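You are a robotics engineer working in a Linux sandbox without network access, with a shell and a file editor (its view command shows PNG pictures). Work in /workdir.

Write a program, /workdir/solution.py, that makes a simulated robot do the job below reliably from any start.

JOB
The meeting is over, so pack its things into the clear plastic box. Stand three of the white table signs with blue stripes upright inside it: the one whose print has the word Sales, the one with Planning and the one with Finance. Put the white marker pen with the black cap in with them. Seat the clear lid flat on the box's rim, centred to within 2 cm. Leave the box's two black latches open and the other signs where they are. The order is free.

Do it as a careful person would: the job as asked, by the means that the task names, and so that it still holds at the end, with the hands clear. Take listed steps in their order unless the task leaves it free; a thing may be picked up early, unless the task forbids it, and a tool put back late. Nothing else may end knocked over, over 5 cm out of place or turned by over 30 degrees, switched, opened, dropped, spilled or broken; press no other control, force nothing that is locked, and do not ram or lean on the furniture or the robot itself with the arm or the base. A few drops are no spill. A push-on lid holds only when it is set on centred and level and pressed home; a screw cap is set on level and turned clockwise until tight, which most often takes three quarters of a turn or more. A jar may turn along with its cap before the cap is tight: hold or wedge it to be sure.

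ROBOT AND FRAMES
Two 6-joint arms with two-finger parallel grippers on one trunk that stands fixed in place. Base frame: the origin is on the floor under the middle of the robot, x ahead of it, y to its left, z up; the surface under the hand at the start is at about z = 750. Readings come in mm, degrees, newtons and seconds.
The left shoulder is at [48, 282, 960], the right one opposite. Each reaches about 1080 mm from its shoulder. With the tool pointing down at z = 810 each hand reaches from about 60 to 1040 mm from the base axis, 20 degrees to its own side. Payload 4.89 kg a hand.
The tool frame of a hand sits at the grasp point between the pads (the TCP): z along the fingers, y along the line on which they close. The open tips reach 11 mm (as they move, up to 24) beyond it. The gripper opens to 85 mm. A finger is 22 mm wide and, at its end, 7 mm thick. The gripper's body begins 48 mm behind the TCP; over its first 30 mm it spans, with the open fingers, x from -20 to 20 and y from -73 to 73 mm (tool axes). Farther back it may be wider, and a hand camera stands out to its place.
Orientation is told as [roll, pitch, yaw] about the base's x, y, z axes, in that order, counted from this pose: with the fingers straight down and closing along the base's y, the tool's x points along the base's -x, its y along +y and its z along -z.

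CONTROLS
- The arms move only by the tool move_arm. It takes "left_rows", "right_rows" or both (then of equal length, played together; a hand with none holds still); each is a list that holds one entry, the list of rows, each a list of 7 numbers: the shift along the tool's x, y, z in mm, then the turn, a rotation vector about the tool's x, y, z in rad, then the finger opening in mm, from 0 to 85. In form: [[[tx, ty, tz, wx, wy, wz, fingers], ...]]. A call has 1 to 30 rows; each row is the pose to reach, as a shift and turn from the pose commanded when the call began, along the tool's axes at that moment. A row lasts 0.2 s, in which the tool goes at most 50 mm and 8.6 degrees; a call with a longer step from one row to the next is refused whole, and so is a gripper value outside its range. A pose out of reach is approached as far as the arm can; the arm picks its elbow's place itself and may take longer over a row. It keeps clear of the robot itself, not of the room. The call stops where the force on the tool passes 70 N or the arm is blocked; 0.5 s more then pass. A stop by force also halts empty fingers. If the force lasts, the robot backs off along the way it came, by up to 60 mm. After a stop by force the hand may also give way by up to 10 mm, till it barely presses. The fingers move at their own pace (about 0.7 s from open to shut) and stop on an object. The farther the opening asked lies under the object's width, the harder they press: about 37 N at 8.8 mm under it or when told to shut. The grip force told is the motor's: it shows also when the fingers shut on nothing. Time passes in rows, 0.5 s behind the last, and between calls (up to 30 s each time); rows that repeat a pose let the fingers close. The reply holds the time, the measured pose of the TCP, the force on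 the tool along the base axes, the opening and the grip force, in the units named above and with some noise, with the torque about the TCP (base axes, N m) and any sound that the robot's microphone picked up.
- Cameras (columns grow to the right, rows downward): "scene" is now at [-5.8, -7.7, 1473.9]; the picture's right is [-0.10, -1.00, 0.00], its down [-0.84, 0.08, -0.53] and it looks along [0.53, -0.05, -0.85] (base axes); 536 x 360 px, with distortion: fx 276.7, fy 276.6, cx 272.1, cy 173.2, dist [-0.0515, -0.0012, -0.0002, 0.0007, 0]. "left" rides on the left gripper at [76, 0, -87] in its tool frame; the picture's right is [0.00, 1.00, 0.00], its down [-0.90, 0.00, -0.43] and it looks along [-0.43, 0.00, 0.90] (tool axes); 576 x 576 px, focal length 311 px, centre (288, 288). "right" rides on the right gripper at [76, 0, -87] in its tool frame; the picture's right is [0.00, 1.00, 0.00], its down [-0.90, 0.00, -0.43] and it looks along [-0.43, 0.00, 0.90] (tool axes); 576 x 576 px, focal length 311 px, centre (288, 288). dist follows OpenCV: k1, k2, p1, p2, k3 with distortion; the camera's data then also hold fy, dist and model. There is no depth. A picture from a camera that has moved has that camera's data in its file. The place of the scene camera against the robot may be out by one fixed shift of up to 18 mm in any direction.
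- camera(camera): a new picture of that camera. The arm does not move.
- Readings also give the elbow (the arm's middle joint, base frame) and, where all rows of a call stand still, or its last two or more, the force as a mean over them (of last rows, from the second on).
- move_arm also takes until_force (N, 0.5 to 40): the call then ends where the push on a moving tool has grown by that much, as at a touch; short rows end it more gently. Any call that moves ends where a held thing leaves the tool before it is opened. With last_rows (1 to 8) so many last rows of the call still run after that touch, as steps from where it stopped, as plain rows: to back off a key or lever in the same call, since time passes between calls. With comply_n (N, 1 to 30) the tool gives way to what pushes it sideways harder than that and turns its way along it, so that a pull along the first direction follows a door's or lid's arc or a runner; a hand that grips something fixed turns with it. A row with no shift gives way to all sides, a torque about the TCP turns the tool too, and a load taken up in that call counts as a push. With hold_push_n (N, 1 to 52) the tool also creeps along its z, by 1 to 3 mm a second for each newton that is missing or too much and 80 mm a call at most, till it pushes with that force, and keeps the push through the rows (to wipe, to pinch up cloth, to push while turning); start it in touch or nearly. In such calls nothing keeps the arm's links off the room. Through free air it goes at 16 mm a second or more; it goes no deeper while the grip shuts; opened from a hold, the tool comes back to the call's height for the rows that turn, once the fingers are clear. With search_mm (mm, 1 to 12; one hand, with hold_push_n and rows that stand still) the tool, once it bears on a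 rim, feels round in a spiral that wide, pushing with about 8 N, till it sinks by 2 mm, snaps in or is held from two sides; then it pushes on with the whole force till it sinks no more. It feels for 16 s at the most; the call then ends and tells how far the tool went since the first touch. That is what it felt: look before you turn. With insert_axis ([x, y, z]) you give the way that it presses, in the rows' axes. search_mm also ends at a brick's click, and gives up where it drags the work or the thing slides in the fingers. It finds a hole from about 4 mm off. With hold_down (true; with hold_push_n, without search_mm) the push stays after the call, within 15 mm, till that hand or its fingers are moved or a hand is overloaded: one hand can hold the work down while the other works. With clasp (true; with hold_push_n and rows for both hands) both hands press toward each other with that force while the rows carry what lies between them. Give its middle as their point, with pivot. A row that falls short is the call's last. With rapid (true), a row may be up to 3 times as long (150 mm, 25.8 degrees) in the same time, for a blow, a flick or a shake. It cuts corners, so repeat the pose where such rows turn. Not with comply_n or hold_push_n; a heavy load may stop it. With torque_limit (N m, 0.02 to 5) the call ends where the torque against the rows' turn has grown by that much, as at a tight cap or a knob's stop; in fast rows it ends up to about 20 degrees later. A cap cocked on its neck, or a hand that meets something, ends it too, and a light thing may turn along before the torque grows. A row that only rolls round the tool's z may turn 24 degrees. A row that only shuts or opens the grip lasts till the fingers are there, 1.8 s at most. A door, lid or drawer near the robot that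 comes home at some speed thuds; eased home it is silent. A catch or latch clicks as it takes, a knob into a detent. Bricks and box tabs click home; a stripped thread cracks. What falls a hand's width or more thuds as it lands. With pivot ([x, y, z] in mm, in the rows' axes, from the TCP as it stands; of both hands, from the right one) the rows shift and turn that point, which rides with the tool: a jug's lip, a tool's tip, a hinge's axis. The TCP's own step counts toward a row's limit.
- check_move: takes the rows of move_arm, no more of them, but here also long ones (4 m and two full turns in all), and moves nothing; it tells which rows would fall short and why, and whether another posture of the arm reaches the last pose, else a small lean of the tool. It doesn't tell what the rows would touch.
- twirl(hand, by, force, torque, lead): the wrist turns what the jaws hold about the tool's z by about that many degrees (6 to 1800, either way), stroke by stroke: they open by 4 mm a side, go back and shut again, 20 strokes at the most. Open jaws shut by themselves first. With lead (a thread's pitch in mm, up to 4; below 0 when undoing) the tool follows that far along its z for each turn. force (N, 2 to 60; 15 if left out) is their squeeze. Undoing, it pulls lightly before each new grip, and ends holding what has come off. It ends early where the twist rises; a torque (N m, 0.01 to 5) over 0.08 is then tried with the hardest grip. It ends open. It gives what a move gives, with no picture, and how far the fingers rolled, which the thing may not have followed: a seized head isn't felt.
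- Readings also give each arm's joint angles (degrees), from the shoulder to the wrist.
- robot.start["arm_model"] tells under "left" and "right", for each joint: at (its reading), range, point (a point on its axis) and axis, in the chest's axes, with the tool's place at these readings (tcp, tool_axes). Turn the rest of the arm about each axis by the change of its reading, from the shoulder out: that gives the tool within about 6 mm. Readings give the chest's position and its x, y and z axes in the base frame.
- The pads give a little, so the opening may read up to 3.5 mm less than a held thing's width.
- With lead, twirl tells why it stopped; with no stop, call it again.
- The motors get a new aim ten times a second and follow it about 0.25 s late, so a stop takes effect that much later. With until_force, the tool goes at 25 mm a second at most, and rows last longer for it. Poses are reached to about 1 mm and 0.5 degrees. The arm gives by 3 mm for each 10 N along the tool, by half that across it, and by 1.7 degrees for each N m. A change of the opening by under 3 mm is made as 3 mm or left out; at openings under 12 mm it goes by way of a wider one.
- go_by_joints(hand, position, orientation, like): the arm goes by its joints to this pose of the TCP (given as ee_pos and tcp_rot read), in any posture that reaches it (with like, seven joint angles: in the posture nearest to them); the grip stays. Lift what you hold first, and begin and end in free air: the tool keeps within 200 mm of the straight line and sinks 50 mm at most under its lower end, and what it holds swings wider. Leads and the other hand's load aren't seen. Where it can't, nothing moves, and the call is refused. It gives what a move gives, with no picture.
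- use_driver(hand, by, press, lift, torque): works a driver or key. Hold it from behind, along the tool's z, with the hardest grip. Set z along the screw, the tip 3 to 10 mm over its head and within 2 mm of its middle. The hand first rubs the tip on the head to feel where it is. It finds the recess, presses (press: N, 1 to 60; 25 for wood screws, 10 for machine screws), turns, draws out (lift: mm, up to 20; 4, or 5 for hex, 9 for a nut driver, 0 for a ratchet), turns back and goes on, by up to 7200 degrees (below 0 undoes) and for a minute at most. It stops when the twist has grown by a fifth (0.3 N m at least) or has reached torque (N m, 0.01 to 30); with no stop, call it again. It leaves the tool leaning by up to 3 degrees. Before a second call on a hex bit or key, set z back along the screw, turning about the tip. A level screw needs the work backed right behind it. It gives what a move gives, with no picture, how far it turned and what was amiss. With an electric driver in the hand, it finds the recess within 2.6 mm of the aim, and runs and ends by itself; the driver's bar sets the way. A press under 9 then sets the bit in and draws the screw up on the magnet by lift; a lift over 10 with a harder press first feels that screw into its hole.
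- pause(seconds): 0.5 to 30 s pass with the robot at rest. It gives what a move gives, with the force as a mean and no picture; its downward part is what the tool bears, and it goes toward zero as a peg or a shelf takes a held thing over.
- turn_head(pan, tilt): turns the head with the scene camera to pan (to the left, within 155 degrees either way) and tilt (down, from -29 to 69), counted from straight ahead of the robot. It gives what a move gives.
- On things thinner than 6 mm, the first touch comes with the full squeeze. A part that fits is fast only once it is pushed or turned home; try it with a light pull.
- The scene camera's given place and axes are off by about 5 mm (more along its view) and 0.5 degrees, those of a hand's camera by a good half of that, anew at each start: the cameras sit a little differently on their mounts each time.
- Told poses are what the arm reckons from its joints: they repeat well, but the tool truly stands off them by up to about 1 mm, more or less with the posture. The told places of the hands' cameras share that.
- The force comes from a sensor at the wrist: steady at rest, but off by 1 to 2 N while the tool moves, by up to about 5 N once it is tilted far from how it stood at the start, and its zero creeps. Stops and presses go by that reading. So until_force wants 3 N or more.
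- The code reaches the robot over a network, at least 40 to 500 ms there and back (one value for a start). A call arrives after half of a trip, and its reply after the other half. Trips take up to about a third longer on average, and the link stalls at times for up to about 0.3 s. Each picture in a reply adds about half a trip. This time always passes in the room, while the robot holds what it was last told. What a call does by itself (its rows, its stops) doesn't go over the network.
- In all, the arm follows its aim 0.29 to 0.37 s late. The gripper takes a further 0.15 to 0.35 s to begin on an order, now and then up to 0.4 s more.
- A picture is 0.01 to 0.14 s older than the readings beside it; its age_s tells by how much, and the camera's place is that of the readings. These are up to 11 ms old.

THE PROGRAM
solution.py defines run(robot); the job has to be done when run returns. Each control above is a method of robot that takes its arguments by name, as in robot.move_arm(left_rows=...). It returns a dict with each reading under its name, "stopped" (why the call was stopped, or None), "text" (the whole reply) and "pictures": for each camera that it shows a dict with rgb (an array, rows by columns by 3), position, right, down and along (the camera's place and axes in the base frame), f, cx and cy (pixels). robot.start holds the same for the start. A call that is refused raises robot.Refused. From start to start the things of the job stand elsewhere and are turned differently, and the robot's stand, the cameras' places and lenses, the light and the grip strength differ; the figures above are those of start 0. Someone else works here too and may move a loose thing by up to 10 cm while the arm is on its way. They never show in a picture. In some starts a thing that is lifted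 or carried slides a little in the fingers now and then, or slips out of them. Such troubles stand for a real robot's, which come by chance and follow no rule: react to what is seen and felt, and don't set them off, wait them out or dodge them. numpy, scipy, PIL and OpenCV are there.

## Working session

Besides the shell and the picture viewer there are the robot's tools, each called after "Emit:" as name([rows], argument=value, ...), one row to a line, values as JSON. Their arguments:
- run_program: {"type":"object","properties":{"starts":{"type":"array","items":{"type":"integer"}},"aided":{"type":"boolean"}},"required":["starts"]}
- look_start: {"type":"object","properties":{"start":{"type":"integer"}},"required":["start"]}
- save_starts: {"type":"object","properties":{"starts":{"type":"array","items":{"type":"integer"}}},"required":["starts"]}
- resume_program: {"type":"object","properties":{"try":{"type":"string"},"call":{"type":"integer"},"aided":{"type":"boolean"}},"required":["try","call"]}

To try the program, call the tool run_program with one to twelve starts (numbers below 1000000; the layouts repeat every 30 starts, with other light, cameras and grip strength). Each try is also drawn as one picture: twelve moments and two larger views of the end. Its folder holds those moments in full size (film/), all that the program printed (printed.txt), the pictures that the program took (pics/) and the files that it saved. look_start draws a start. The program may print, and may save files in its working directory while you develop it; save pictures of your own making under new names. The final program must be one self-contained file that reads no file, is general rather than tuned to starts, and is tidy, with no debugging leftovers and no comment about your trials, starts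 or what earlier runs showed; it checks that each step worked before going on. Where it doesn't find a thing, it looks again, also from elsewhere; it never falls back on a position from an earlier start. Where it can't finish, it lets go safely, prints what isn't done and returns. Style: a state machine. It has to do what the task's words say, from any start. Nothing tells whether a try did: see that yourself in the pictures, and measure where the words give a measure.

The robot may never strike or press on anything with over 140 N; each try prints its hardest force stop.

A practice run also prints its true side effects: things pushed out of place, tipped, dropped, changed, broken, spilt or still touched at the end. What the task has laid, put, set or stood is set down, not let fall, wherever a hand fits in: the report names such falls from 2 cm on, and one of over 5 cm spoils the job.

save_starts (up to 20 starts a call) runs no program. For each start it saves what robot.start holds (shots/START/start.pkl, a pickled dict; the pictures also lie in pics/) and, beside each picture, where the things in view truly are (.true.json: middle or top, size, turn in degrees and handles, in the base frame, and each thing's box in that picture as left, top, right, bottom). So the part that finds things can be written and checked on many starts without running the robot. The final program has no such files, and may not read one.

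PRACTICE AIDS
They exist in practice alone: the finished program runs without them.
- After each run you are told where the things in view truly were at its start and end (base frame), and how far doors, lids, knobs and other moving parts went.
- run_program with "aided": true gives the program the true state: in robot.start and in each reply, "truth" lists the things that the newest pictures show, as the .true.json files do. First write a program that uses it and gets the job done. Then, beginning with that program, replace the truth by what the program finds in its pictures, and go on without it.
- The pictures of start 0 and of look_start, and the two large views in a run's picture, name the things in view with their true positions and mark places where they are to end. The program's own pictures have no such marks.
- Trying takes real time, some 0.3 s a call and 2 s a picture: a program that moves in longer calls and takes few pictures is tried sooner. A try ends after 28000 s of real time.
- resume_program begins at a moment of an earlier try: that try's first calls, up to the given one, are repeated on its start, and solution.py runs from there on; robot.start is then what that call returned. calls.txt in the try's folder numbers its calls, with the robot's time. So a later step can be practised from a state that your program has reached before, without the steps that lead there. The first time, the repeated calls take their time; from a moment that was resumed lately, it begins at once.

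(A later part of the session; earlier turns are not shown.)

Emit:
run_program(starts=[70,72,73,74,75,76,77,78,79,80,81,82], aided=true)

```text
start 70: the program ran to its end; ended at 2267 s after 1223 calls; force stops 0; side effects: none; picture: runs/040_start70/film.png
truly, at the start (base frame, mm): table sign middle [784.0, 6.0, 804.0], turned 99.0 degrees; storage box top [569.0, 221.0, 754.0], turned -89.0 degrees; table sign middle [519.0, -482.0, 804.0], turned 66.0 degrees; table sign middle [289.0, 141.0, 804.0], turned -87.0 degrees; marker pen middle [508.0, 530.0, 759.0], turned -90.0 degrees; clear box lid middle [429.0, -179.0, 758.0], turned 8.0 degrees; rim of the clear storage box top [569.0, 221.0, 881.0], turned -89.0 degrees; left latch of the clear box middle [567.0, 430.0, 860.0], turned to 158.0 degrees (shut 0.0, open 158.0); clear storage box middle [569.0, 221.0, 822.0], turned -89.0 degrees; black marker pen cap middle [561.0, 530.0, 760.0], turned -90.0 degrees; right latch of the clear box middle [571.0, 13.0, 860.0], turned to 158.0 degrees (shut 0.0, open 158.0); table sign middle [650.0, 700.0, 804.0], turned -76.0 degrees
truly, at the end (base frame, mm): table sign middle [691.0, -107.0, 804.0], turned 90.0 degrees; storage box top [575.0, 205.0, 754.0], turned -90.0 degrees; table sign middle [540.0, -466.0, 804.0], turned 31.0 degrees; table sign middle [348.0, 135.0, 804.0], turned -90.0 degrees; marker pen middle [457.0, 481.0, 760.0], turned 89.0 degrees; clear box lid middle [429.0, -179.0, 758.0], turned 8.0 degrees; rim of the clear storage box top [575.0, 205.0, 881.0], turned -90.0 degrees; left latch of the clear box middle [573.0, 413.0, 860.0], turned to 158.0 degrees (shut 0.0, open 158.0); black marker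 pen cap middle [404.0, 481.0, 760.0], turned 89.0 degrees
truly, parts that move: left latch of the clear box turns from 0 (shut) to 158 (open) degrees: 158 at the start, 158 to 158 on the way, 158 at the end; right latch of the clear box turns from 0 (shut) to 158 (open) degrees: 158 at the start, 158 to 158 on the way, 158 at the end; earbud case lid turns from 0 (shut) to 100 (open) degrees: -0 at the start, -0 to -0 on the way, -0 at the end; canister flap turns from 0 (shut) to 130 (open) degrees: -0 at the start, -0 to -0 on the way, -0 at the end; right cable flap turns from 0 (shut) to 100 (open) degrees: -0 at the start, -0 to -0 on the way, -0 at the end; right pedestal top drawer slides from 0 (shut) to 360 (open) mm: 0 at the start, 0 to 0 on the way, 0 at the end; drawer key turns from 0 (shut) to 90 (open) degrees: 90 at the start, 90 to 90 on the way, 90 at the end
Setback in CARRY: sight() takes 3 positional arguments but 4 were given
Setback in CARRY: sight() takes 3 positional arguments but 4 were given
Setback in CARRY: sight() takes 3 positional arguments but 4 were given
Setback in CARRY: sight() takes 3 positional arguments but 4 were given
Setback in CARRY: sight() takes 3 positional arguments but 4 were given
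Setback in CARRY: sight() takes 3 positional arguments but 4 were given
Setback in CARRY: sight() takes 3 positional arguments but 4 were given
Setback in CARRY: sight() takes 3 positional arguments but 4 were given
Setback in CARRY: sight() takes 3 positional arguments but 4 were given
Setback in CARRY: sight() takes 3 positional arguments but 4 were given
Setback in SET_DOWN: the Finance met something above its place
Setback in RECOVER: the Finance slipped out of the fingers
Setback in CARRY: sight() takes 3 positional arguments but 4 were given
Setback in CARRY: sight() takes 3 positional arguments but 4 were given
Setback in CARRY: sight() takes 3 positional arguments but 4 were given
Setback in TAKE: the Planning slipped out of the fingers
Setback in CARRY: sight() takes 3 positional arguments but 4 were given
Setback in CARRY: sight() takes 3 positional arguments but 4 were given
Setback in CARRY: sight() takes 3 positional arguments but 4 were given
Setback in CARRY: sight() takes 3 positional arguments but 4 were given
Setback in CARRY: sight() takes 3 positional arguments but 4 were given
Setback in CARRY: sight() takes 3 positional arguments but 4 were given
Setback in CARRY: sight() takes 3 positional arguments but 4 were given
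Setback in CARRY: sight() takes 3 positional arguments but 4 were given
Setback in CARRY: the pen slipped out of the fingers
Setback in CARRY: sight() takes 3 positional arguments but 4 were given
Setback in TAKE: the pen slipped out of the fingers
Setback in CARRY: sight() takes 3 positional arguments but 4 were given
Setback in CARRY: sight() takes 3 positional arguments but 4 were given
Setback in CARRY: the Finance slipped out of the fingers
Setback in TAKE: the Planning slipped out of the fingers
Not done: the Sales sign is not standing in the box; the Planning sign is not standing in the box; the Finance sign is not standing in the box; the pen is not in the box; the lid is not seated on the box.

start 72: the program ran to its end; ended at 2763 s after 1352 calls; force stops 0; side effects: none; picture: runs/040_start72/film.png
truly, at the start (base frame, mm): table sign middle [837.0, -146.0, 804.0], turned 102.0 degrees; storage box top [619.0, 121.0, 754.0], turned -89.0 degrees; table sign middle [692.0, -636.0, 804.0], turned 60.0 degrees; table sign middle [375.0, 53.0, 804.0], turned -113.0 degrees; marker pen middle [558.0, 430.0, 759.0], turned -90.0 degrees; clear box lid middle [467.0, -337.0, 758.0], turned 8.0 degrees; rim of the clear storage box top [619.0, 121.0, 881.0], turned -89.0 degrees; right latch of the clear box middle [621.0, -87.0, 860.0], turned to 158.0 degrees (shut 0.0, open 158.0); left latch of the clear box middle [617.0, 329.0, 860.0], turned to 158.0 degrees (shut 0.0, open 158.0); earbud case lid middle [845.0, -562.0, 937.0], turned to -0.0 degrees (shut 0.0, open 100.0); power bank middle [896.0, -491.0, 917.0], turned -133.0 degrees; clear storage box middle [619.0, 121.0, 822.0], turned -89.0 degrees; earbud case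 middle [845.0, -562.0, 916.0], turned -70.0 degrees; canister flap middle [956.0, -541.0, 1032.0], turned to -0.0 degrees (shut 0.0, open 130.0); yellow canister lid middle [955.0, -542.0, 1020.0], turned -123.0 degrees
truly, at the end (base frame, mm): table sign middle [741.0, -210.0, 804.0], turned 90.0 degrees; storage box top [619.0, 121.0, 754.0], turned -89.0 degrees; table sign middle [640.0, -630.0, 804.0], turned 30.0 degrees; table sign middle [618.0, 156.0, 808.0], turned -90.0 degrees; marker pen middle [531.0, 454.0, 759.0], turned -90.0 degrees; clear box lid middle [467.0, -337.0, 758.0], turned 8.0 degrees; rim of the clear storage box top [619.0, 121.0, 881.0], turned -89.0 degrees; left latch of the clear box middle [617.0, 329.0, 860.0], turned to 158.0 degrees (shut 0.0, open 158.0); black marker pen cap middle [584.0, 455.0, 759.0], turned -90.0 degrees
truly, parts that move: right latch of the clear box turns from 0 (shut) to 158 (open) degrees: 158 at the start, 158 to 158 on the way, 158 at the end; left latch of the clear box turns from 0 (shut) to 158 (open) degrees: 158 at the start, 158 to 158 on the way, 158 at the end; earbud case lid turns from 0 (shut) to 100 (open) degrees: -0 at the start, -0 to -0 on the way, -0 at the end; canister flap turns from 0 (shut) to 130 (open) degrees: -0 at the start, -0 to -0 on the way, -0 at the end; right cable flap turns from 0 (shut) to 100 (open) degrees: -0 at the start, -0 to -0 on the way, -0 at the end; right pedestal top drawer slides from 0 (shut) to 360 (open) mm: 0 at the start, 0 to 0 on the way, 0 at the end
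Setback in CARRY: sight() takes 3 positional arguments but 4 were given
Setback in CARRY: sight() takes 3 positional arguments but 4 were given
Setback in CARRY: sight() takes 3 positional arguments but 4 were given
Setback in CARRY: sight() takes 3 positional arguments but 4 were given
Setback in CARRY: sight() takes 3 positional arguments but 4 were given
Setback in CARRY: sight() takes 3 positional arguments but 4 were given
Setback in CARRY: sight() takes 3 positional arguments but 4 were given
Setback in CARRY: sight() takes 3 positional arguments but 4 were given
Setback in CARRY: sight() takes 3 positional arguments but 4 were given
Setback in CARRY: sight() takes 3 positional arguments but 4 were given
Setback in CARRY: sight() takes 3 positional arguments but 4 were given
Setback in CARRY: sight() takes 3 positional arguments but 4 were given
Setback in CARRY: sight() takes 3 positional arguments but 4 were given
Setback in CARRY: sight() takes 3 positional arguments but 4 were given
Setback in CARRY: sight() takes 3 positional arguments but 4 were given
Setback in CARRY: sight() takes 3 positional arguments but 4 were given
Setback in CARRY: sight() takes 3 positional arguments but 4 were given
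Setback in CARRY: sight() takes 3 positional arguments but 4 were given
Setback in CARRY: sight() takes 3 positional arguments but 4 were given
Setback in CARRY: sight() takes 3 positional arguments but 4 were given
Setback in CARRY: sight() takes 3 positional arguments but 4 were given
Setback in CARRY: sight() takes 3 positional arguments but 4 were given
Setback in CARRY: sight() takes 3 positional arguments but 4 were given
Setback in CARRY: sight() takes 3 positional arguments but 4 were given
Setback in CARRY: sight() takes 3 positional arguments but 4 were given
Setback in CARRY: sight() takes 3 positional arguments but 4 were given
Setback in CARRY: sight() takes 3 positional arguments but 4 were given
Setback in CARRY: sight() takes 3 positional arguments but 4 were given
Setback in CARRY: sight() takes 3 positional arguments but 4 were given
Setback in CARRY: sight() takes 3 positional arguments but 4 were given
Setback in CARRY: sight() takes 3 positional arguments but 4 were given
Not done: the Sales sign is not standing in the box; the Planning sign is not standing in the box; the Finance sign is not standing in the box; the pen is not in the box; the lid is not seated on the box.

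start 73: the program ran to its end; ended at 2784 s after 1323 calls; force stops 0; side effects: none; picture: runs/040_start73/film.png
truly, at the start (base frame, mm): table sign middle [761.0, -330.0, 804.0], turned -67.0 degrees; storage box top [569.0, 121.0, 754.0], turned -89.0 degrees; table sign middle [464.0, -573.0, 804.0], turned -162.0 degrees; table sign middle [326.0, 187.0, 804.0], turned -107.0 degrees; marker pen middle [508.0, 430.0, 759.0], turned -90.0 degrees; clear box lid middle [429.0, -303.0, 758.0], turned 8.0 degrees; rim of the clear storage box top [569.0, 121.0, 881.0], turned -89.0 degrees; earbud case lid middle [795.0, -562.0, 937.0], turned to -0.0 degrees (shut 0.0, open 100.0); left latch of the clear box middle [567.0, 329.0, 860.0], turned to 158.0 degrees (shut 0.0, open 158.0); power bank middle [846.0, -491.0, 917.0], turned -133.0 degrees; earbud case middle [795.0, -562.0, 916.0], turned -70.0 degrees; canister flap middle [906.0, -541.0, 1032.0], turned to -0.0 degrees (shut 0.0, open 130.0); yellow canister lid middle [905.0, -542.0, 1020.0], turned -123.0 degrees; clear storage box middle [569.0, 121.0, 822.0], turned -89.0 degrees; wipes canister middle [905.0, -542.0, 963.0], turned -123.0 degrees; charm cord middle [841.0, -602.0, 906.0]
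truly, at the end (base frame, mm): table sign middle [644.0, -687.0, 804.0], turned 180.0 degrees; storage box top [569.0, 121.0, 754.0], turned -89.0 degrees; table sign middle [493.0, -568.0, 804.0], turned 180.0 degrees; table sign middle [572.0, 87.0, 808.0], turned -89.0 degrees; marker pen middle [481.0, 452.0, 759.0], turned -90.0 degrees; clear box lid middle [429.0, -303.0, 758.0], turned 8.0 degrees; rim of the clear storage box top [569.0, 121.0, 881.0], turned -89.0 degrees; left latch of the clear box middle [567.0, 329.0, 860.0], turned to 158.0 degrees (shut 0.0, open 158.0); black marker pen cap middle [534.0, 452.0, 760.0], turned -90.0 degrees; table sign middle [650.0, 600.0, 804.0], turned -76.0 degrees
truly, parts that move: earbud case lid turns from 0 (shut) to 100 (open) degrees: -0 at the start, -0 to -0 on the way, -0 at the end; left latch of the clear box turns from 0 (shut) to 158 (open) degrees: 158 at the start, 158 to 158 on the way, 158 at the end; canister flap turns from 0 (shut) to 130 (open) degrees: -0 at the start, -0 to -0 on the way, -0 at the end; right latch of the clear box turns from 0 (shut) to 158 (open) degrees: 158 at the start, 158 to 158 on the way, 158 at the end; right cable flap turns from 0 (shut) to 100 (open) degrees: -0 at the start, -0 to -0 on the way, -0 at the end; right pedestal top drawer slides from 0 (shut) to 360 (open) mm: 0 at the start, 0 to 0 on the way, 0 at the end
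Setback in CARRY: sight() takes 3 positional arguments but 4 were given
Setback in CARRY: sight() takes 3 positional arguments but 4 were given
Setback in CARRY: sight() takes 3 positional arguments but 4 were given
Setback in CARRY: sight() takes 3 positional arguments but 4 were given
Setback in CARRY: sight() takes 3 positional arguments but 4 were given
Setback in CARRY: sight() takes 3 positional arguments but 4 were given
Setback in CARRY: sight() takes 3 positional arguments but 4 were given
Setback in CARRY: sight() takes 3 positional arguments but 4 were given
Setback in CARRY: sight() takes 3 positional arguments but 4 were given
Setback in CARRY: sight() takes 3 positional arguments but 4 were given
Setback in CARRY: sight() takes 3 positional arguments but 4 were given
Setback in CARRY: sight() takes 3 positional arguments but 4 were given
Setback in CARRY: sight() takes 3 positional arguments but 4 were given
Setback in CARRY: sight() takes 3 positional arguments but 4 were given
Setback in CARRY: sight() takes 3 positional arguments but 4 were given
Setback in CARRY: sight() takes 3 positional arguments but 4 were given
Setback in CARRY: sight() takes 3 positional arguments but 4 were given
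Setback in CARRY: sight() takes 3 positional arguments but 4 were given
Setback in CARRY: sight() takes 3 positional arguments but 4 were given
Setback in CARRY: sight() takes 3 positional arguments but 4 were given
Setback in CARRY: sight() takes 3 positional arguments but 4 were given
Setback in CARRY: sight() takes 3 positional arguments but 4 were given
Setback in CARRY: sight() takes 3 positional arguments but 4 were given
Setback in CARRY: sight() takes 3 positional arguments but 4 were given
Setback in CARRY: sight() takes 3 positional arguments but 4 were given
Setback in CARRY: sight() takes 3 positional arguments but 4 were given
Setback in CARRY: sight() takes 3 positional arguments but 4 were given
Setback in CARRY: sight() takes 3 positional arguments but 4 were given
Setback in CARRY: sight() takes 3 positional arguments but 4 were given
Setback in CARRY: sight() takes 3 positional arguments but 4 were given
Setback in CARRY: sight() takes 3 positional arguments but 4 were given
Not done: the Sales sign is not standing in the box; the Planning sign is not standing in the box; the Finance sign is not standing in the box; the pen is not in the box; the lid is not seated on the box.

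start 74: the program ran to its end; ended at 2273 s after 1138 calls; force stops 0; side effects: none; picture: runs/040_start74/film.png
truly, at the start (base frame, mm): table sign middle [752.0, -350.0, 804.0], turned 99.0 degrees; storage box top [569.0, 121.0, 754.0], turned -89.0 degrees; table sign middle [441.0, -711.0, 804.0], turned 27.0 degrees; table sign middle [309.0, 146.0, 804.0], turned 62.0 degrees; marker pen middle [508.0, 430.0, 759.0], turned -90.0 degrees; clear box lid middle [410.0, -387.0, 758.0], turned 8.0 degrees; rim of the clear storage box top [569.0, 121.0, 881.0], turned -89.0 degrees; earbud case lid middle [795.0, -562.0, 937.0], turned to -0.0 degrees (shut 0.0, open 100.0); power bank middle [846.0, -491.0, 917.0], turned -133.0 degrees; earbud case middle [795.0, -562.0, 916.0], turned -70.0 degrees; right latch of the clear box middle [571.0, -87.0, 860.0], turned to 158.0 degrees (shut 0.0, open 158.0); yellow canister lid middle [905.0, -542.0, 1020.0], turned -123.0 degrees; left latch of the clear box middle [567.0, 329.0, 860.0], turned to 158.0 degrees (shut 0.0, open 158.0); clear storage box middle [569.0, 121.0, 822.0], turned -89.0 degrees; wipes canister middle [905.0, -542.0, 963.0], turned -123.0 degrees
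truly, at the end (base frame, mm): table sign middle [686.0, -268.0, 804.0], turned 90.0 degrees; storage box top [569.0, 118.0, 754.0], turned -89.0 degrees; table sign middle [430.0, -686.0, 804.0], turned -1.0 degrees; table sign middle [571.0, 61.0, 808.0], turned 91.0 degrees; marker pen middle [525.0, 326.0, 760.0], turned 90.0 degrees; clear box lid middle [410.0, -387.0, 758.0], turned 8.0 degrees; rim of the clear storage box top [569.0, 118.0, 881.0], turned -89.0 degrees; left latch of the clear box middle [567.0, 326.0, 860.0], turned to 158.0 degrees (shut 0.0, open 158.0); table sign middle [650.0, 600.0, 804.0], turned -76.0 degrees; earbud case lid middle [795.0, -562.0, 937.0], turned to -0.0 degrees (shut 0.0, open 100.0)
truly, parts that move: earbud case lid turns from 0 (shut) to 100 (open) degrees: -0 at the start, -0 to -0 on the way, -0 at the end; right latch of the clear box turns from 0 (shut) to 158 (open) degrees: 158 at the start, 158 to 158 on the way, 158 at the end; left latch of the clear box turns from 0 (shut) to 158 (open) degrees: 158 at the start, 158 to 158 on the way, 158 at the end; canister flap turns from 0 (shut) to 130 (open) degrees: -0 at the start, -0 to -0 on the way, -0 at the end; right cable flap turns from 0 (shut) to 100 (open) degrees: -0 at the start, -0 to -0 on the way, -0 at the end; right pedestal top drawer slides from 0 (shut) to 360 (open) mm: 0 at the start, 0 to 0 on the way, 0 at the end
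Setback in CARRY: sight() takes 3 positional arguments but 4 were given
Setback in CARRY: sight() takes 3 positional arguments but 4 were given
Setback in CARRY: sight() takes 3 positional arguments but 4 were given
Setback in CARRY: sight() takes 3 positional arguments but 4 were given
Setback in TAKE: the pen slipped out of the fingers
Setback in CARRY: sight() takes 3 positional arguments but 4 were given
Setback in CARRY: sight() takes 3 positional arguments but 4 were given
Setback in CARRY: sight() takes 3 positional arguments but 4 were given
Setback in SET_DOWN: the Finance slipped out of the fingers
Setback in TAKE: the Sales slipped out of the fingers
Setback in CARRY: sight() takes 3 positional arguments but 4 were given
Setback in CARRY: sight() takes 3 positional arguments but 4 were given
Setback in CARRY: sight() takes 3 positional arguments but 4 were given
Setback in CARRY: sight() takes 3 positional arguments but 4 were given
Setback in CARRY: sight() takes 3 positional arguments but 4 were given
Setback in SET_DOWN: the Finance slipped out of the fingers
Setback in CARRY: sight() takes 3 positional arguments but 4 were given
Setback in CARRY: sight() takes 3 positional arguments but 4 were given
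Setback in CARRY: sight() takes 3 positional arguments but 4 were given
Setback in SET_DOWN: the Finance met something above its place
Setback in CARRY: sight() takes 3 positional arguments but 4 were given
Setback in CARRY: sight() takes 3 positional arguments but 4 were given
Setback in CARRY: sight() takes 3 positional arguments but 4 were given
Setback in CARRY: the pen slipped out of the fingers
Setback in CARRY: sight() takes 3 positional arguments but 4 were given
Setback in CARRY: sight() takes 3 positional arguments but 4 were given
Setback in CARRY: sight() takes 3 positional arguments but 4 were given
Setback in SET_DOWN: the Finance slipped out of the fingers
Setback in CARRY: sight() takes 3 positional arguments but 4 were given
Setback in CARRY: sight() takes 3 positional arguments but 4 were given
Setback in CARRY: sight() takes 3 positional arguments but 4 were given
Not done: the Sales sign is not standing in the box; the Planning sign is not standing in the box; the Finance sign is not standing in the box; the pen is not in the box; the lid is not seated on the box.

start 75: the program ran to its end; ended at 2326 s after 1189 calls; force stops 0; side effects: none; picture: runs/040_start75/film.png
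truly, at the start (base frame, mm): table sign middle [761.0, -280.0, 804.0], turned -67.0 degrees; storage box top [562.0, 183.0, 754.0], turned -96.0 degrees; table sign middle [629.0, -634.0, 804.0], turned -171.0 degrees; table sign middle [314.0, 101.0, 804.0], turned -89.0 degrees; marker pen middle [508.0, 480.0, 759.0], turned -90.0 degrees; clear box lid middle [466.0, -230.0, 758.0], turned 8.0 degrees; rim of the clear storage box top [562.0, 183.0, 881.0], turned -96.0 degrees; left latch of the clear box middle [582.0, 390.0, 860.0], turned to 158.0 degrees (shut 0.0, open 158.0); clear storage box middle [562.0, 183.0, 822.0], turned -96.0 degrees; right latch of the clear box middle [542.0, -24.0, 860.0], turned to 158.0 degrees (shut 0.0, open 158.0); black marker pen cap middle [561.0, 480.0, 760.0], turned -90.0 degrees
truly, at the end (base frame, mm): table sign middle [445.0, -579.0, 804.0], turned -150.0 degrees; storage box top [562.0, 183.0, 754.0], turned -96.0 degrees; table sign middle [641.0, -578.0, 804.0], turned -90.0 degrees; table sign middle [555.0, 146.0, 808.0], turned -96.0 degrees; marker pen middle [481.0, 503.0, 760.0], turned 90.0 degrees; clear box lid middle [466.0, -230.0, 758.0], turned 8.0 degrees; rim of the clear storage box top [562.0, 183.0, 881.0], turned -96.0 degrees; left latch of the clear box middle [582.0, 390.0, 860.0], turned to 158.0 degrees (shut 0.0, open 158.0); black marker pen cap middle [534.0, 502.0, 759.0], turned 90.0 degrees
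truly, parts that move: left latch of the clear box turns from 0 (shut) to 158 (open) degrees: 158 at the start, 158 to 158 on the way, 158 at the end; right latch of the clear box turns from 0 (shut) to 158 (open) degrees: 158 at the start, 158 to 158 on the way, 158 at the end; earbud case lid turns from 0 (shut) to 100 (open) degrees: -0 at the start, -0 to -0 on the way, -0 at the end; canister flap turns from 0 (shut) to 130 (open) degrees: -0 at the start, -0 to -0 on the way, -0 at the end; right cable flap turns from 0 (shut) to 100 (open) degrees: -0 at the start, -0 to -0 on the way, -0 at the end; right pedestal top drawer slides from 0 (shut) to 360 (open) mm: 0 at the start, 0 to 0 on the way, 0 at the end; drawer key turns from 0 (shut) to 90 (open) degrees: 90 at the start, 90 to 90 on the way, 90 at the end; right pedestal middle drawer slides from 0 (shut) to 360 (open) mm: 0 at the start, 0 to 0 on the way, 0 at the end
Setback in CARRY: sight() takes 3 positional arguments but 4 were given
Setback in CARRY: sight() takes 3 positional arguments but 4 were given
Setback in CARRY: sight() takes 3 positional arguments but 4 were given
Setback in CARRY: sight() takes 3 positional arguments but 4 were given
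Setback in CARRY: sight() takes 3 positional arguments but 4 were given
Setback in SET_DOWN: the pen slipped out of the fingers
Setback in CARRY: sight() takes 3 positional arguments but 4 were given
Setback in CARRY: sight() takes 3 positional arguments but 4 were given
Setback in CARRY: sight() takes 3 positional arguments but 4 were given
Setback in CARRY: sight() takes 3 positional arguments but 4 were given
Setback in SET_DOWN: the Sales slipped out of the fingers
Setback in CARRY: sight() takes 3 positional arguments but 4 were given
Setback in CARRY: sight() takes 3 positional arguments but 4 were given
Setback in TAKE: the Sales slipped out of the fingers
Setback in CARRY: sight() takes 3 positional arguments but 4 were given
Setback in CARRY: sight() takes 3 positional arguments but 4 were given
Setback in CARRY: sight() takes 3 positional arguments but 4 were given
Setback in SET_DOWN: the Sales slipped out of the fingers
Setback in CARRY: sight() takes 3 positional arguments but 4 were given
Setback in SET_DOWN: the Planning slipped out of the fingers
Setback in CARRY: sight() takes 3 positional arguments but 4 were given
Setback in TAKE: the Planning slipped out of the fingers
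Setback in CARRY: sight() takes 3 positional arguments but 4 were given
Setback in CARRY: sight() takes 3 positional arguments but 4 were given
Setback in CARRY: sight() takes 3 positional arguments but 4 were given
Setback in TAKE: the pen slipped out of the fingers
Setback in CARRY: sight() takes 3 positional arguments but 4 were given
Setback in CARRY: sight() takes 3 positional arguments but 4 were given
Setback in CARRY: the right arm did not reach its pose
Setback in CARRY: sight() takes 3 positional arguments but 4 were given
Setback in CARRY: sight() takes 3 positional arguments but 4 were given
Not done: the Sales sign is not standing in the box; the Planning sign is not standing in the box; the Finance sign is not standing in the box; the pen is not in the box; the lid is not seated on the box.

start 76: the program ran to its end; ended at 2348 s after 1256 calls; force stops 0; side effects: none; picture: runs/040_start76/film.png
truly, at the start (base frame, mm): table sign middle [713.0, -364.0, 804.0], turned 86.0 degrees; storage box top [614.0, 192.0, 754.0], turned -96.0 degrees; table sign middle [429.0, -608.0, 804.0], turned 134.0 degrees; table sign middle [351.0, 100.0, 804.0], turned -94.0 degrees; marker pen middle [508.0, 480.0, 759.0], turned -90.0 degrees; clear box lid middle [410.0, -267.0, 758.0], turned 8.0 degrees; rim of the clear storage box top [614.0, 192.0, 881.0], turned -96.0 degrees; right latch of the clear box middle [591.0, -15.0, 860.0], turned to 158.0 degrees (shut 0.0, open 158.0); clear storage box middle [614.0, 192.0, 822.0], turned -96.0 degrees; earbud case lid middle [795.0, -512.0, 937.0], turned to -0.0 degrees (shut 0.0, open 100.0); earbud case middle [795.0, -512.0, 916.0], turned -70.0 degrees; power bank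 middle [846.0, -441.0, 917.0], turned -133.0 degrees
truly, at the end (base frame, mm): table sign middle [673.0, 153.0, 808.0], turned -96.0 degrees; storage box top [614.0, 192.0, 754.0], turned -96.0 degrees; table sign middle [590.0, 200.0, 808.0], turned 90.0 degrees; table sign middle [391.0, 260.0, 804.0], turned -90.0 degrees; marker pen middle [480.0, 499.0, 759.0], turned -90.0 degrees; clear box lid middle [410.0, -267.0, 758.0], turned 8.0 degrees; rim of the clear storage box top [614.0, 192.0, 881.0], turned -96.0 degrees; left latch of the clear box middle [637.0, 399.0, 860.0], turned to 158.0 degrees (shut 0.0, open 158.0); black marker pen cap middle [533.0, 500.0, 760.0], turned -90.0 degrees; table sign middle [650.0, 650.0, 804.0], turned -76.0 degrees
truly, parts that move: right latch of the clear box turns from 0 (shut) to 158 (open) degrees: 158 at the start, 158 to 158 on the way, 158 at the end; earbud case lid turns from 0 (shut) to 100 (open) degrees: -0 at the start, -0 to -0 on the way, -0 at the end; left latch of the clear box turns from 0 (shut) to 158 (open) degrees: 158 at the start, 158 to 158 on the way, 158 at the end; canister flap turns from 0 (shut) to 130 (open) degrees: -0 at the start, -0 to -0 on the way, -0 at the end; right cable flap turns from 0 (shut) to 100 (open) degrees: -0 at the start, -0 to -0 on the way, -0 at the end; right pedestal top drawer slides from 0 (shut) to 360 (open) mm: 0 at the start, 0 to 0 on the way, 0 at the end
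Setback in CARRY: sight() takes 3 positional arguments but 4 were given
Setback in CARRY: sight() takes 3 positional arguments but 4 were given
Setback in CARRY: sight() takes 3 positional arguments but 4 were given
Setback in CARRY: sight() takes 3 positional arguments but 4 were given
Setback in CARRY: sight() takes 3 positional arguments but 4 were given
Setback in CARRY: sight() takes 3 positional arguments but 4 were given
Setback in CARRY: sight() takes 3 positional arguments but 4 were given
Setback in CARRY: there is no free way for the Planning
Setback in CARRY: sight() takes 3 positional arguments but 4 were given
Setback in CARRY: sight() takes 3 positional arguments but 4 were given
Setback in CARRY: sight() takes 3 positional arguments but 4 were given
Setback in CARRY: sight() takes 3 positional arguments but 4 were given
Setback in CARRY: sight() takes 3 positional arguments but 4 were given
Setback in CARRY: sight() takes 3 positional arguments but 4 were given
Setback in CARRY: sight() takes 3 positional arguments but 4 were given
Setback in CARRY: sight() takes 3 positional arguments but 4 were given
Setback in CARRY: sight() takes 3 positional arguments but 4 were given
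Setback in CARRY: sight() takes 3 positional arguments but 4 were given
Setback in CARRY: sight() takes 3 positional arguments but 4 were given
Setback in CARRY: sight() takes 3 positional arguments but 4 were given
Setback in CARRY: sight() takes 3 positional arguments but 4 were given
Setback in CARRY: sight() takes 3 positional arguments but 4 were given
Setback in CARRY: sight() takes 3 positional arguments but 4 were given
Setback in CARRY: sight() takes 3 positional arguments but 4 were given
Setback in CARRY: sight() takes 3 positional arguments but 4 were given
Setback in CARRY: sight() takes 3 positional arguments but 4 were given
Setback in CARRY: sight() takes 3 positional arguments but 4 were given
Setback in CARRY: sight() takes 3 positional arguments but 4 were given
Setback in CARRY: sight() takes 3 positional arguments but 4 were given
Setback in CARRY: sight() takes 3 positional arguments but 4 were given
Setback in CARRY: sight() takes 3 positional arguments but 4 were given
Not done: the Sales sign is not standing in the box; the Planning sign is not standing in the box; the Finance sign is not standing in the box; the pen is not in the box; the lid is not seated on the box.

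start 77: the program ran to its end; ended at 2473 s after 1239 calls; force stops 0; side effects: none; picture: runs/040_start77/film.png
truly, at the start (base frame, mm): table sign middle [761.0, -230.0, 804.0], turned -67.0 degrees; storage box top [569.0, 221.0, 754.0], turned -89.0 degrees; table sign middle [466.0, -586.0, 804.0], turned 112.0 degrees; table sign middle [362.0, 171.0, 804.0], turned 82.0 degrees; marker pen middle [508.0, 530.0, 759.0], turned -90.0 degrees; clear box lid middle [426.0, -252.0, 758.0], turned 8.0 degrees; rim of the clear storage box top [569.0, 221.0, 881.0], turned -89.0 degrees; left latch of the clear box middle [567.0, 429.0, 860.0], turned to 158.0 degrees (shut 0.0, open 158.0); clear storage box middle [569.0, 221.0, 822.0], turned -89.0 degrees; right latch of the clear box middle [571.0, 13.0, 860.0], turned to 158.0 degrees (shut 0.0, open 158.0); earbud case lid middle [795.0, -462.0, 937.0], turned to -0.0 degrees (shut 0.0, open 100.0); earbud case middle [795.0, -462.0, 916.0], turned -70.0 degrees; power bank middle [846.0, -391.0, 917.0], turned -133.0 degrees
truly, at the end (base frame, mm): table sign middle [688.0, -529.0, 804.0], turned -90.0 degrees; storage box top [569.0, 221.0, 754.0], turned -89.0 degrees; table sign middle [438.0, -527.0, 804.0], turned 0.0 degrees; table sign middle [337.0, 191.0, 804.0], turned 90.0 degrees; marker pen middle [476.0, 490.0, 759.0], turned -90.0 degrees; clear box lid middle [426.0, -252.0, 758.0], turned 8.0 degrees; rim of the clear storage box top [569.0, 221.0, 881.0], turned -89.0 degrees; left latch of the clear box middle [567.0, 429.0, 860.0], turned to 158.0 degrees (shut 0.0, open 158.0); black marker pen cap middle [529.0, 491.0, 759.0], turned -90.0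 degrees
truly, parts that move: left latch of the clear box turns from 0 (shut) to 158 (open) degrees: 158 at the start, 158 to 158 on the way, 158 at the end; right latch of the clear box turns from 0 (shut) to 158 (open) degrees: 158 at the start, 158 to 158 on the way, 158 at the end; earbud case lid turns from 0 (shut) to 100 (open) degrees: -0 at the start, -0 to -0 on the way, -0 at the end; canister flap turns from 0 (shut) to 130 (open) degrees: -0 at the start, -0 to -0 on the way, -0 at the end; right cable flap turns from 0 (shut) to 100 (open) degrees: -0 at the start, -0 to -0 on the way, -0 at the end; drawer key turns from 0 (shut) to 90 (open) degrees: 90 at the start, 90 to 90 on the way, 90 at the end; right pedestal top drawer slides from 0 (shut) to 360 (open) mm: 0 at the start, 0 to 0 on the way, 0 at the end; right pedestal middle drawer slides from 0 (shut) to 360 (open) mm: 0 at the start, 0 to 0 on the way, 0 at the end
Setback in CARRY: sight() takes 3 positional arguments but 4 were given
Setback in CARRY: sight() takes 3 positional arguments but 4 were given
Setback in CARRY: the pen slipped out of the fingers
Setback in CARRY: sight() takes 3 positional arguments but 4 were given
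Setback in CARRY: sight() takes 3 positional arguments but 4 were given
Setback in CARRY: sight() takes 3 positional arguments but 4 were given
Setback in TAKE: the Planning slipped out of the fingers
Setback in CARRY: sight() takes 3 positional arguments but 4 were given
Setback in CARRY: sight() takes 3 positional arguments but 4 were given
Setback in TAKE: the Planning slipped out of the fingers
Setback in CARRY: sight() takes 3 positional arguments but 4 were given
Setback in CARRY: sight() takes 3 positional arguments but 4 were given
Setback in CARRY: sight() takes 3 positional arguments but 4 were given
Setback in CARRY: sight() takes 3 positional arguments but 4 were given
Setback in CARRY: sight() takes 3 positional arguments but 4 were given
Setback in CARRY: sight() takes 3 positional arguments but 4 were given
Setback in CARRY: sight() takes 3 positional arguments but 4 were given
Setback in CARRY: sight() takes 3 positional arguments but 4 were given
Setback in CARRY: sight() takes 3 positional arguments but 4 were given
Setback in CARRY: sight() takes 3 positional arguments but 4 were given
Setback in CARRY: sight() takes 3 positional arguments but 4 were given
Setback in CARRY: sight() takes 3 positional arguments but 4 were given
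Setback in CARRY: sight() takes 3 positional arguments but 4 were given
Setback in CARRY: sight() takes 3 positional arguments but 4 were given
Setback in CARRY: sight() takes 3 positional arguments but 4 were given
Setback in CARRY: the Planning slipped out of the fingers
Setback in CARRY: sight() takes 3 positional arguments but 4 were given
Setback in CARRY: sight() takes 3 positional arguments but 4 were given
Setback in CARRY: sight() takes 3 positional arguments but 4 were given
Setback in SET_DOWN: the Planning slipped out of the fingers
Setback in TAKE: the Sales slipped out of the fingers
Not done: the Sales sign is not standing in the box; the Planning sign is not standing in the box; the Finance sign is not standing in the box; the pen is not in the box; the lid is not seated on the box.

start 78: the program ran to its end; ended at 2576 s after 1369 calls; force stops 0; side effects: none; picture: runs/040_start78/film.png
truly, at the start (base frame, mm): table sign middle [833.0, -122.0, 804.0], turned 104.0 degrees; storage box top [619.0, 122.0, 754.0], turned -89.0 degrees; table sign middle [355.0, -654.0, 804.0], turned 88.0 degrees; table sign middle [364.0, 234.0, 804.0], turned 95.0 degrees; marker pen middle [558.0, 430.0, 759.0], turned -90.0 degrees; clear box lid middle [508.0, -287.0, 758.0], turned 8.0 degrees; rim of the clear storage box top [619.0, 122.0, 881.0], turned -89.0 degrees; left latch of the clear box middle [617.0, 330.0, 860.0], turned to 158.0 degrees (shut 0.0, open 158.0); clear storage box middle [619.0, 122.0, 822.0], turned -89.0 degrees; right latch of the clear box middle [621.0, -87.0, 860.0], turned to 158.0 degrees (shut 0.0, open 158.0)
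truly, at the end (base frame, mm): table sign middle [636.0, -626.0, 804.0], turned 150.0 degrees; storage box top [619.0, 122.0, 754.0], turned -89.0 degrees; table sign middle [622.0, 86.0, 808.0], turned 90.0 degrees; table sign middle [387.0, 213.0, 804.0], turned 90.0 degrees; marker pen middle [527.0, 454.0, 760.0], turned 90.0 degrees; clear box lid middle [508.0, -287.0, 758.0], turned 8.0 degrees; rim of the clear storage box top [619.0, 122.0, 881.0], turned -89.0 degrees; left latch of the clear box middle [617.0, 330.0, 860.0], turned to 158.0 degrees (shut 0.0, open 158.0); black marker pen cap middle [580.0, 453.0, 760.0], turned 90.0 degrees
truly, parts that move: left latch of the clear box turns from 0 (shut) to 158 (open) degrees: 158 at the start, 158 to 158 on the way, 158 at the end; right latch of the clear box turns from 0 (shut) to 158 (open) degrees: 158 at the start, 158 to 158 on the way, 158 at the end; earbud case lid turns from 0 (shut) to 100 (open) degrees: -0 at the start, -0 to -0 on the way, -0 at the end; right cable flap turns from 0 (shut) to 100 (open) degrees: -0 at the start, -0 to -0 on the way, -0 at the end; drawer key turns from 0 (shut) to 90 (open) degrees: 90 at the start, 90 to 90 on the way, 90 at the end; right pedestal top drawer slides from 0 (shut) to 360 (open) mm: 0 at the start, 0 to 0 on the way, 0 at the end
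Setback in CARRY: sight() takes 3 positional arguments but 4 were given
Setback in CARRY: sight() takes 3 positional arguments but 4 were given
Setback in CARRY: sight() takes 3 positional arguments but 4 were given
Setback in CARRY: sight() takes 3 positional arguments but 4 were given
Setback in CARRY: sight() takes 3 positional arguments but 4 were given
Setback in CARRY: sight() takes 3 positional arguments but 4 were given
Setback in CARRY: sight() takes 3 positional arguments but 4 were given
Setback in CARRY: sight() takes 3 positional arguments but 4 were given
Setback in CARRY: sight() takes 3 positional arguments but 4 were given
Setback in CARRY: sight() takes 3 positional arguments but 4 were given
Setback in CARRY: sight() takes 3 positional arguments but 4 were given
Setback in CARRY: sight() takes 3 positional arguments but 4 were given
Setback in CARRY: sight() takes 3 positional arguments but 4 were given
Setback in CARRY: sight() takes 3 positional arguments but 4 were given
Setback in CARRY: sight() takes 3 positional arguments but 4 were given
Setback in CARRY: sight() takes 3 positional arguments but 4 were given
Setback in CARRY: sight() takes 3 positional arguments but 4 were given
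Setback in CARRY: sight() takes 3 positional arguments but 4 were given
Setback in CARRY: sight() takes 3 positional arguments but 4 were given
Setback in CARRY: sight() takes 3 positional arguments but 4 were given
Setback in CARRY: sight() takes 3 positional arguments but 4 were given
Setback in CARRY: sight() takes 3 positional arguments but 4 were given
Setback in CARRY: sight() takes 3 positional arguments but 4 were given
Setback in CARRY: sight() takes 3 positional arguments but 4 were given
Setback in CARRY: sight() takes 3 positional arguments but 4 were given
Setback in CARRY: sight() takes 3 positional arguments but 4 were given
Setback in CARRY: sight() takes 3 positional arguments but 4 were given
Setback in CARRY: sight() takes 3 positional arguments but 4 were given
Setback in CARRY: sight() takes 3 positional arguments but 4 were given
Setback in CARRY: sight() takes 3 positional arguments but 4 were given
Setback in CARRY: sight() takes 3 positional arguments but 4 were given
Not done: the Sales sign is not standing in the box; the Planning sign is not standing in the box; the Finance sign is not standing in the box; the pen is not in the box; the lid is not seated on the box.

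start 79: the program ran to its end; ended at 1212 s after 657 calls; force stops 0; side effects: sign is still touched; picture: runs/040_start79/film.png
truly, at the start (base frame, mm): table sign middle [711.0, -330.0, 804.0], turned -67.0 degrees; storage box top [477.0, 105.0, 754.0], turned 87.0 degrees; table sign middle [568.0, -666.0, 804.0], turned -91.0 degrees; table sign middle [250.0, 33.0, 804.0], turned -101.0 degrees; marker pen middle [458.0, 430.0, 759.0], turned -90.0 degrees; clear box lid middle [430.0, -310.0, 758.0], turned 8.0 degrees; rim of the clear storage box top [477.0, 105.0, 881.0], turned 87.0 degrees; left latch of the clear box middle [468.0, -103.0, 860.0], turned to 158.0 degrees (shut 0.0, open 158.0); clear storage box middle [477.0, 105.0, 822.0], turned 87.0 degrees; right latch of the clear box middle [486.0, 313.0, 860.0], turned to 158.0 degrees (shut 0.0, open 158.0); power bank middle [796.0, -491.0, 917.0], turned -133.0 degrees; earbud case lid middle [745.0, -562.0, 937.0], turned to -0.0 degrees (shut 0.0, open 100.0); earbud case middle [745.0, -562.0, 916.0], turned -70.0 degrees; canister flap middle [856.0, -541.0, 1032.0], turned to -0.0 degrees (shut 0.0, open 130.0); yellow canister lid middle [855.0, -542.0, 1020.0], turned -123.0 degrees; bead charm middle [793.0, -559.0, 913.0], turned -98.0 degrees
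truly, at the end (base frame, mm): table sign middle [389.0, -628.0, 804.0], turned -150.0 degrees; storage box top [477.0, 105.0, 754.0], turned 87.0 degrees; table sign middle [589.0, -626.0, 804.0], turned -90.0 degrees; table sign middle [288.0, 393.0, 806.0], turned -90.0 degrees; marker pen middle [428.0, 452.0, 759.0], turned -90.0 degrees; clear box lid middle [430.0, -310.0, 758.0], turned 8.0 degrees; rim of the clear storage box top [477.0, 105.0, 881.0], turned 87.0 degrees; right latch of the clear box middle [486.0, 313.0, 860.0], turned to 158.0 degrees (shut 0.0, open 158.0); black marker pen cap middle [482.0, 452.0, 760.0], turned -90.0 degrees; clear storage box middle [477.0, 105.0, 822.0], turned 87.0 degrees; table sign middle [600.0, 600.0, 804.0], turned -76.0 degrees; earbud case lid middle [745.0, -562.0, 937.0], turned to -0.0 degrees (shut 0.0, open 100.0); earbud case middle [745.0, -562.0, 916.0], turned -70.0 degrees
truly, parts that move: left latch of the clear box turns from 0 (shut) to 158 (open) degrees: 158 at the start, 158 to 158 on the way, 158 at the end; right latch of the clear box turns from 0 (shut) to 158 (open) degrees: 158 at the start, 158 to 158 on the way, 158 at the end; earbud case lid turns from 0 (shut) to 100 (open) degrees: -0 at the start, -0 to -0 on the way, -0 at the end; canister flap turns from 0 (shut) to 130 (open) degrees: -0 at the start, -0 to -0 on the way, -0 at the end; right cable flap turns from 0 (shut) to 100 (open) degrees: -0 at the start, -0 to -0 on the way, -0 at the end; right pedestal top drawer slides from 0 (shut) to 360 (open) mm: 0 at the start, 0 to 0 on the way, 0 at the end
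Setback in CARRY: sight() takes 3 positional arguments but 4 were given
Setback in CARRY: sight() takes 3 positional arguments but 4 were given
Setback in CARRY: sight() takes 3 positional arguments but 4 were given
Setback in CARRY: sight() takes 3 positional arguments but 4 were given
Setback in CARRY: sight() takes 3 positional arguments but 4 were given
Setback in CARRY: sight() takes 3 positional arguments but 4 were given
Setback in CARRY: sight() takes 3 positional arguments but 4 were given
Setback in CARRY: sight() takes 3 positional arguments but 4 were given
Setback in SET_DOWN: the left arm did not reach its pose
Setback in CARRY: sight() takes 3 positional arguments but 4 were given
Setback in CARRY: sight() takes 3 positional arguments but 4 were given
Setback in CARRY: sight() takes 3 positional arguments but 4 were given
Setback in CARRY: sight() takes 3 positional arguments but 4 were given
Setback in CARRY: sight() takes 3 positional arguments but 4 were given
Setback in SET_DOWN: the left arm did not reach its pose
Setback in RECOVER: the left arm did not reach its pose
Setback in RECOVER: the left arm did not reach its pose
Setback in RECOVER: the left arm did not reach its pose
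Setback in RECOVER: the left arm did not reach its pose
Setback in RECOVER: the left arm did not reach its pose
Setback in RECOVER: the left arm did not reach its pose
Setback in RECOVER: the left arm did not reach its pose
Setback in RECOVER: the left arm did not reach its pose
Setback in RECOVER: the left arm did not reach its pose
Setback in RECOVER: the left arm did not reach its pose
Setback in RECOVER: the left arm did not reach its pose
Setback in RECOVER: the left arm did not reach its pose
Setback in RECOVER: the left arm did not reach its pose
Setback in RECOVER: the left arm did not reach its pose
Setback in RECOVER: the left arm did not reach its pose
Setback in RECOVER: the left arm did not reach its pose
Setback in FINISH: the left arm did not reach its pose
Not done: the Sales sign is not standing in the box; the Planning sign is not standing in the box; the Finance sign is not standing in the box; the pen is not in the box; the lid is not seated on the box.

start 80: the program ran to its end; ended at 2606 s after 1258 calls; force stops 0; side effects: none; picture: runs/040_start80/film.png
truly, at the start (base frame, mm): table sign middle [759.0, -375.0, 804.0], turned 91.0 degrees; storage box top [553.0, 90.0, 754.0], turned 2.0 degrees; table sign middle [461.0, -598.0, 804.0], turned -150.0 degrees; table sign middle [300.0, 130.0, 804.0], turned 92.0 degrees; marker pen middle [508.0, 430.0, 759.0], turned -90.0 degrees; clear box lid middle [468.0, -295.0, 758.0], turned 8.0 degrees; rim of the clear storage box top [553.0, 90.0, 881.0], turned 2.0 degrees; earbud case lid middle [796.0, -561.0, 937.0], turned to -0.0 degrees (shut 0.0, open 100.0); earbud case middle [796.0, -561.0, 916.0], turned -70.0 degrees; power bank middle [846.0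, -491.0, 917.0], turned -133.0 degrees; canister flap middle [906.0, -541.0, 1032.0], turned to -0.0 degrees (shut 0.0, open 130.0); yellow canister lid middle [905.0, -542.0, 1020.0], turned -123.0 degrees; bead charm middle [843.0, -559.0, 913.0], turned -98.0 degrees; wipes canister middle [905.0, -542.0, 963.0], turned -123.0 degrees; left latch of the clear box middle [345.0, 81.0, 860.0], turned to 158.0 degrees (shut 0.0, open 158.0); clear storage box middle [553.0, 90.0, 822.0], turned 2.0 degrees
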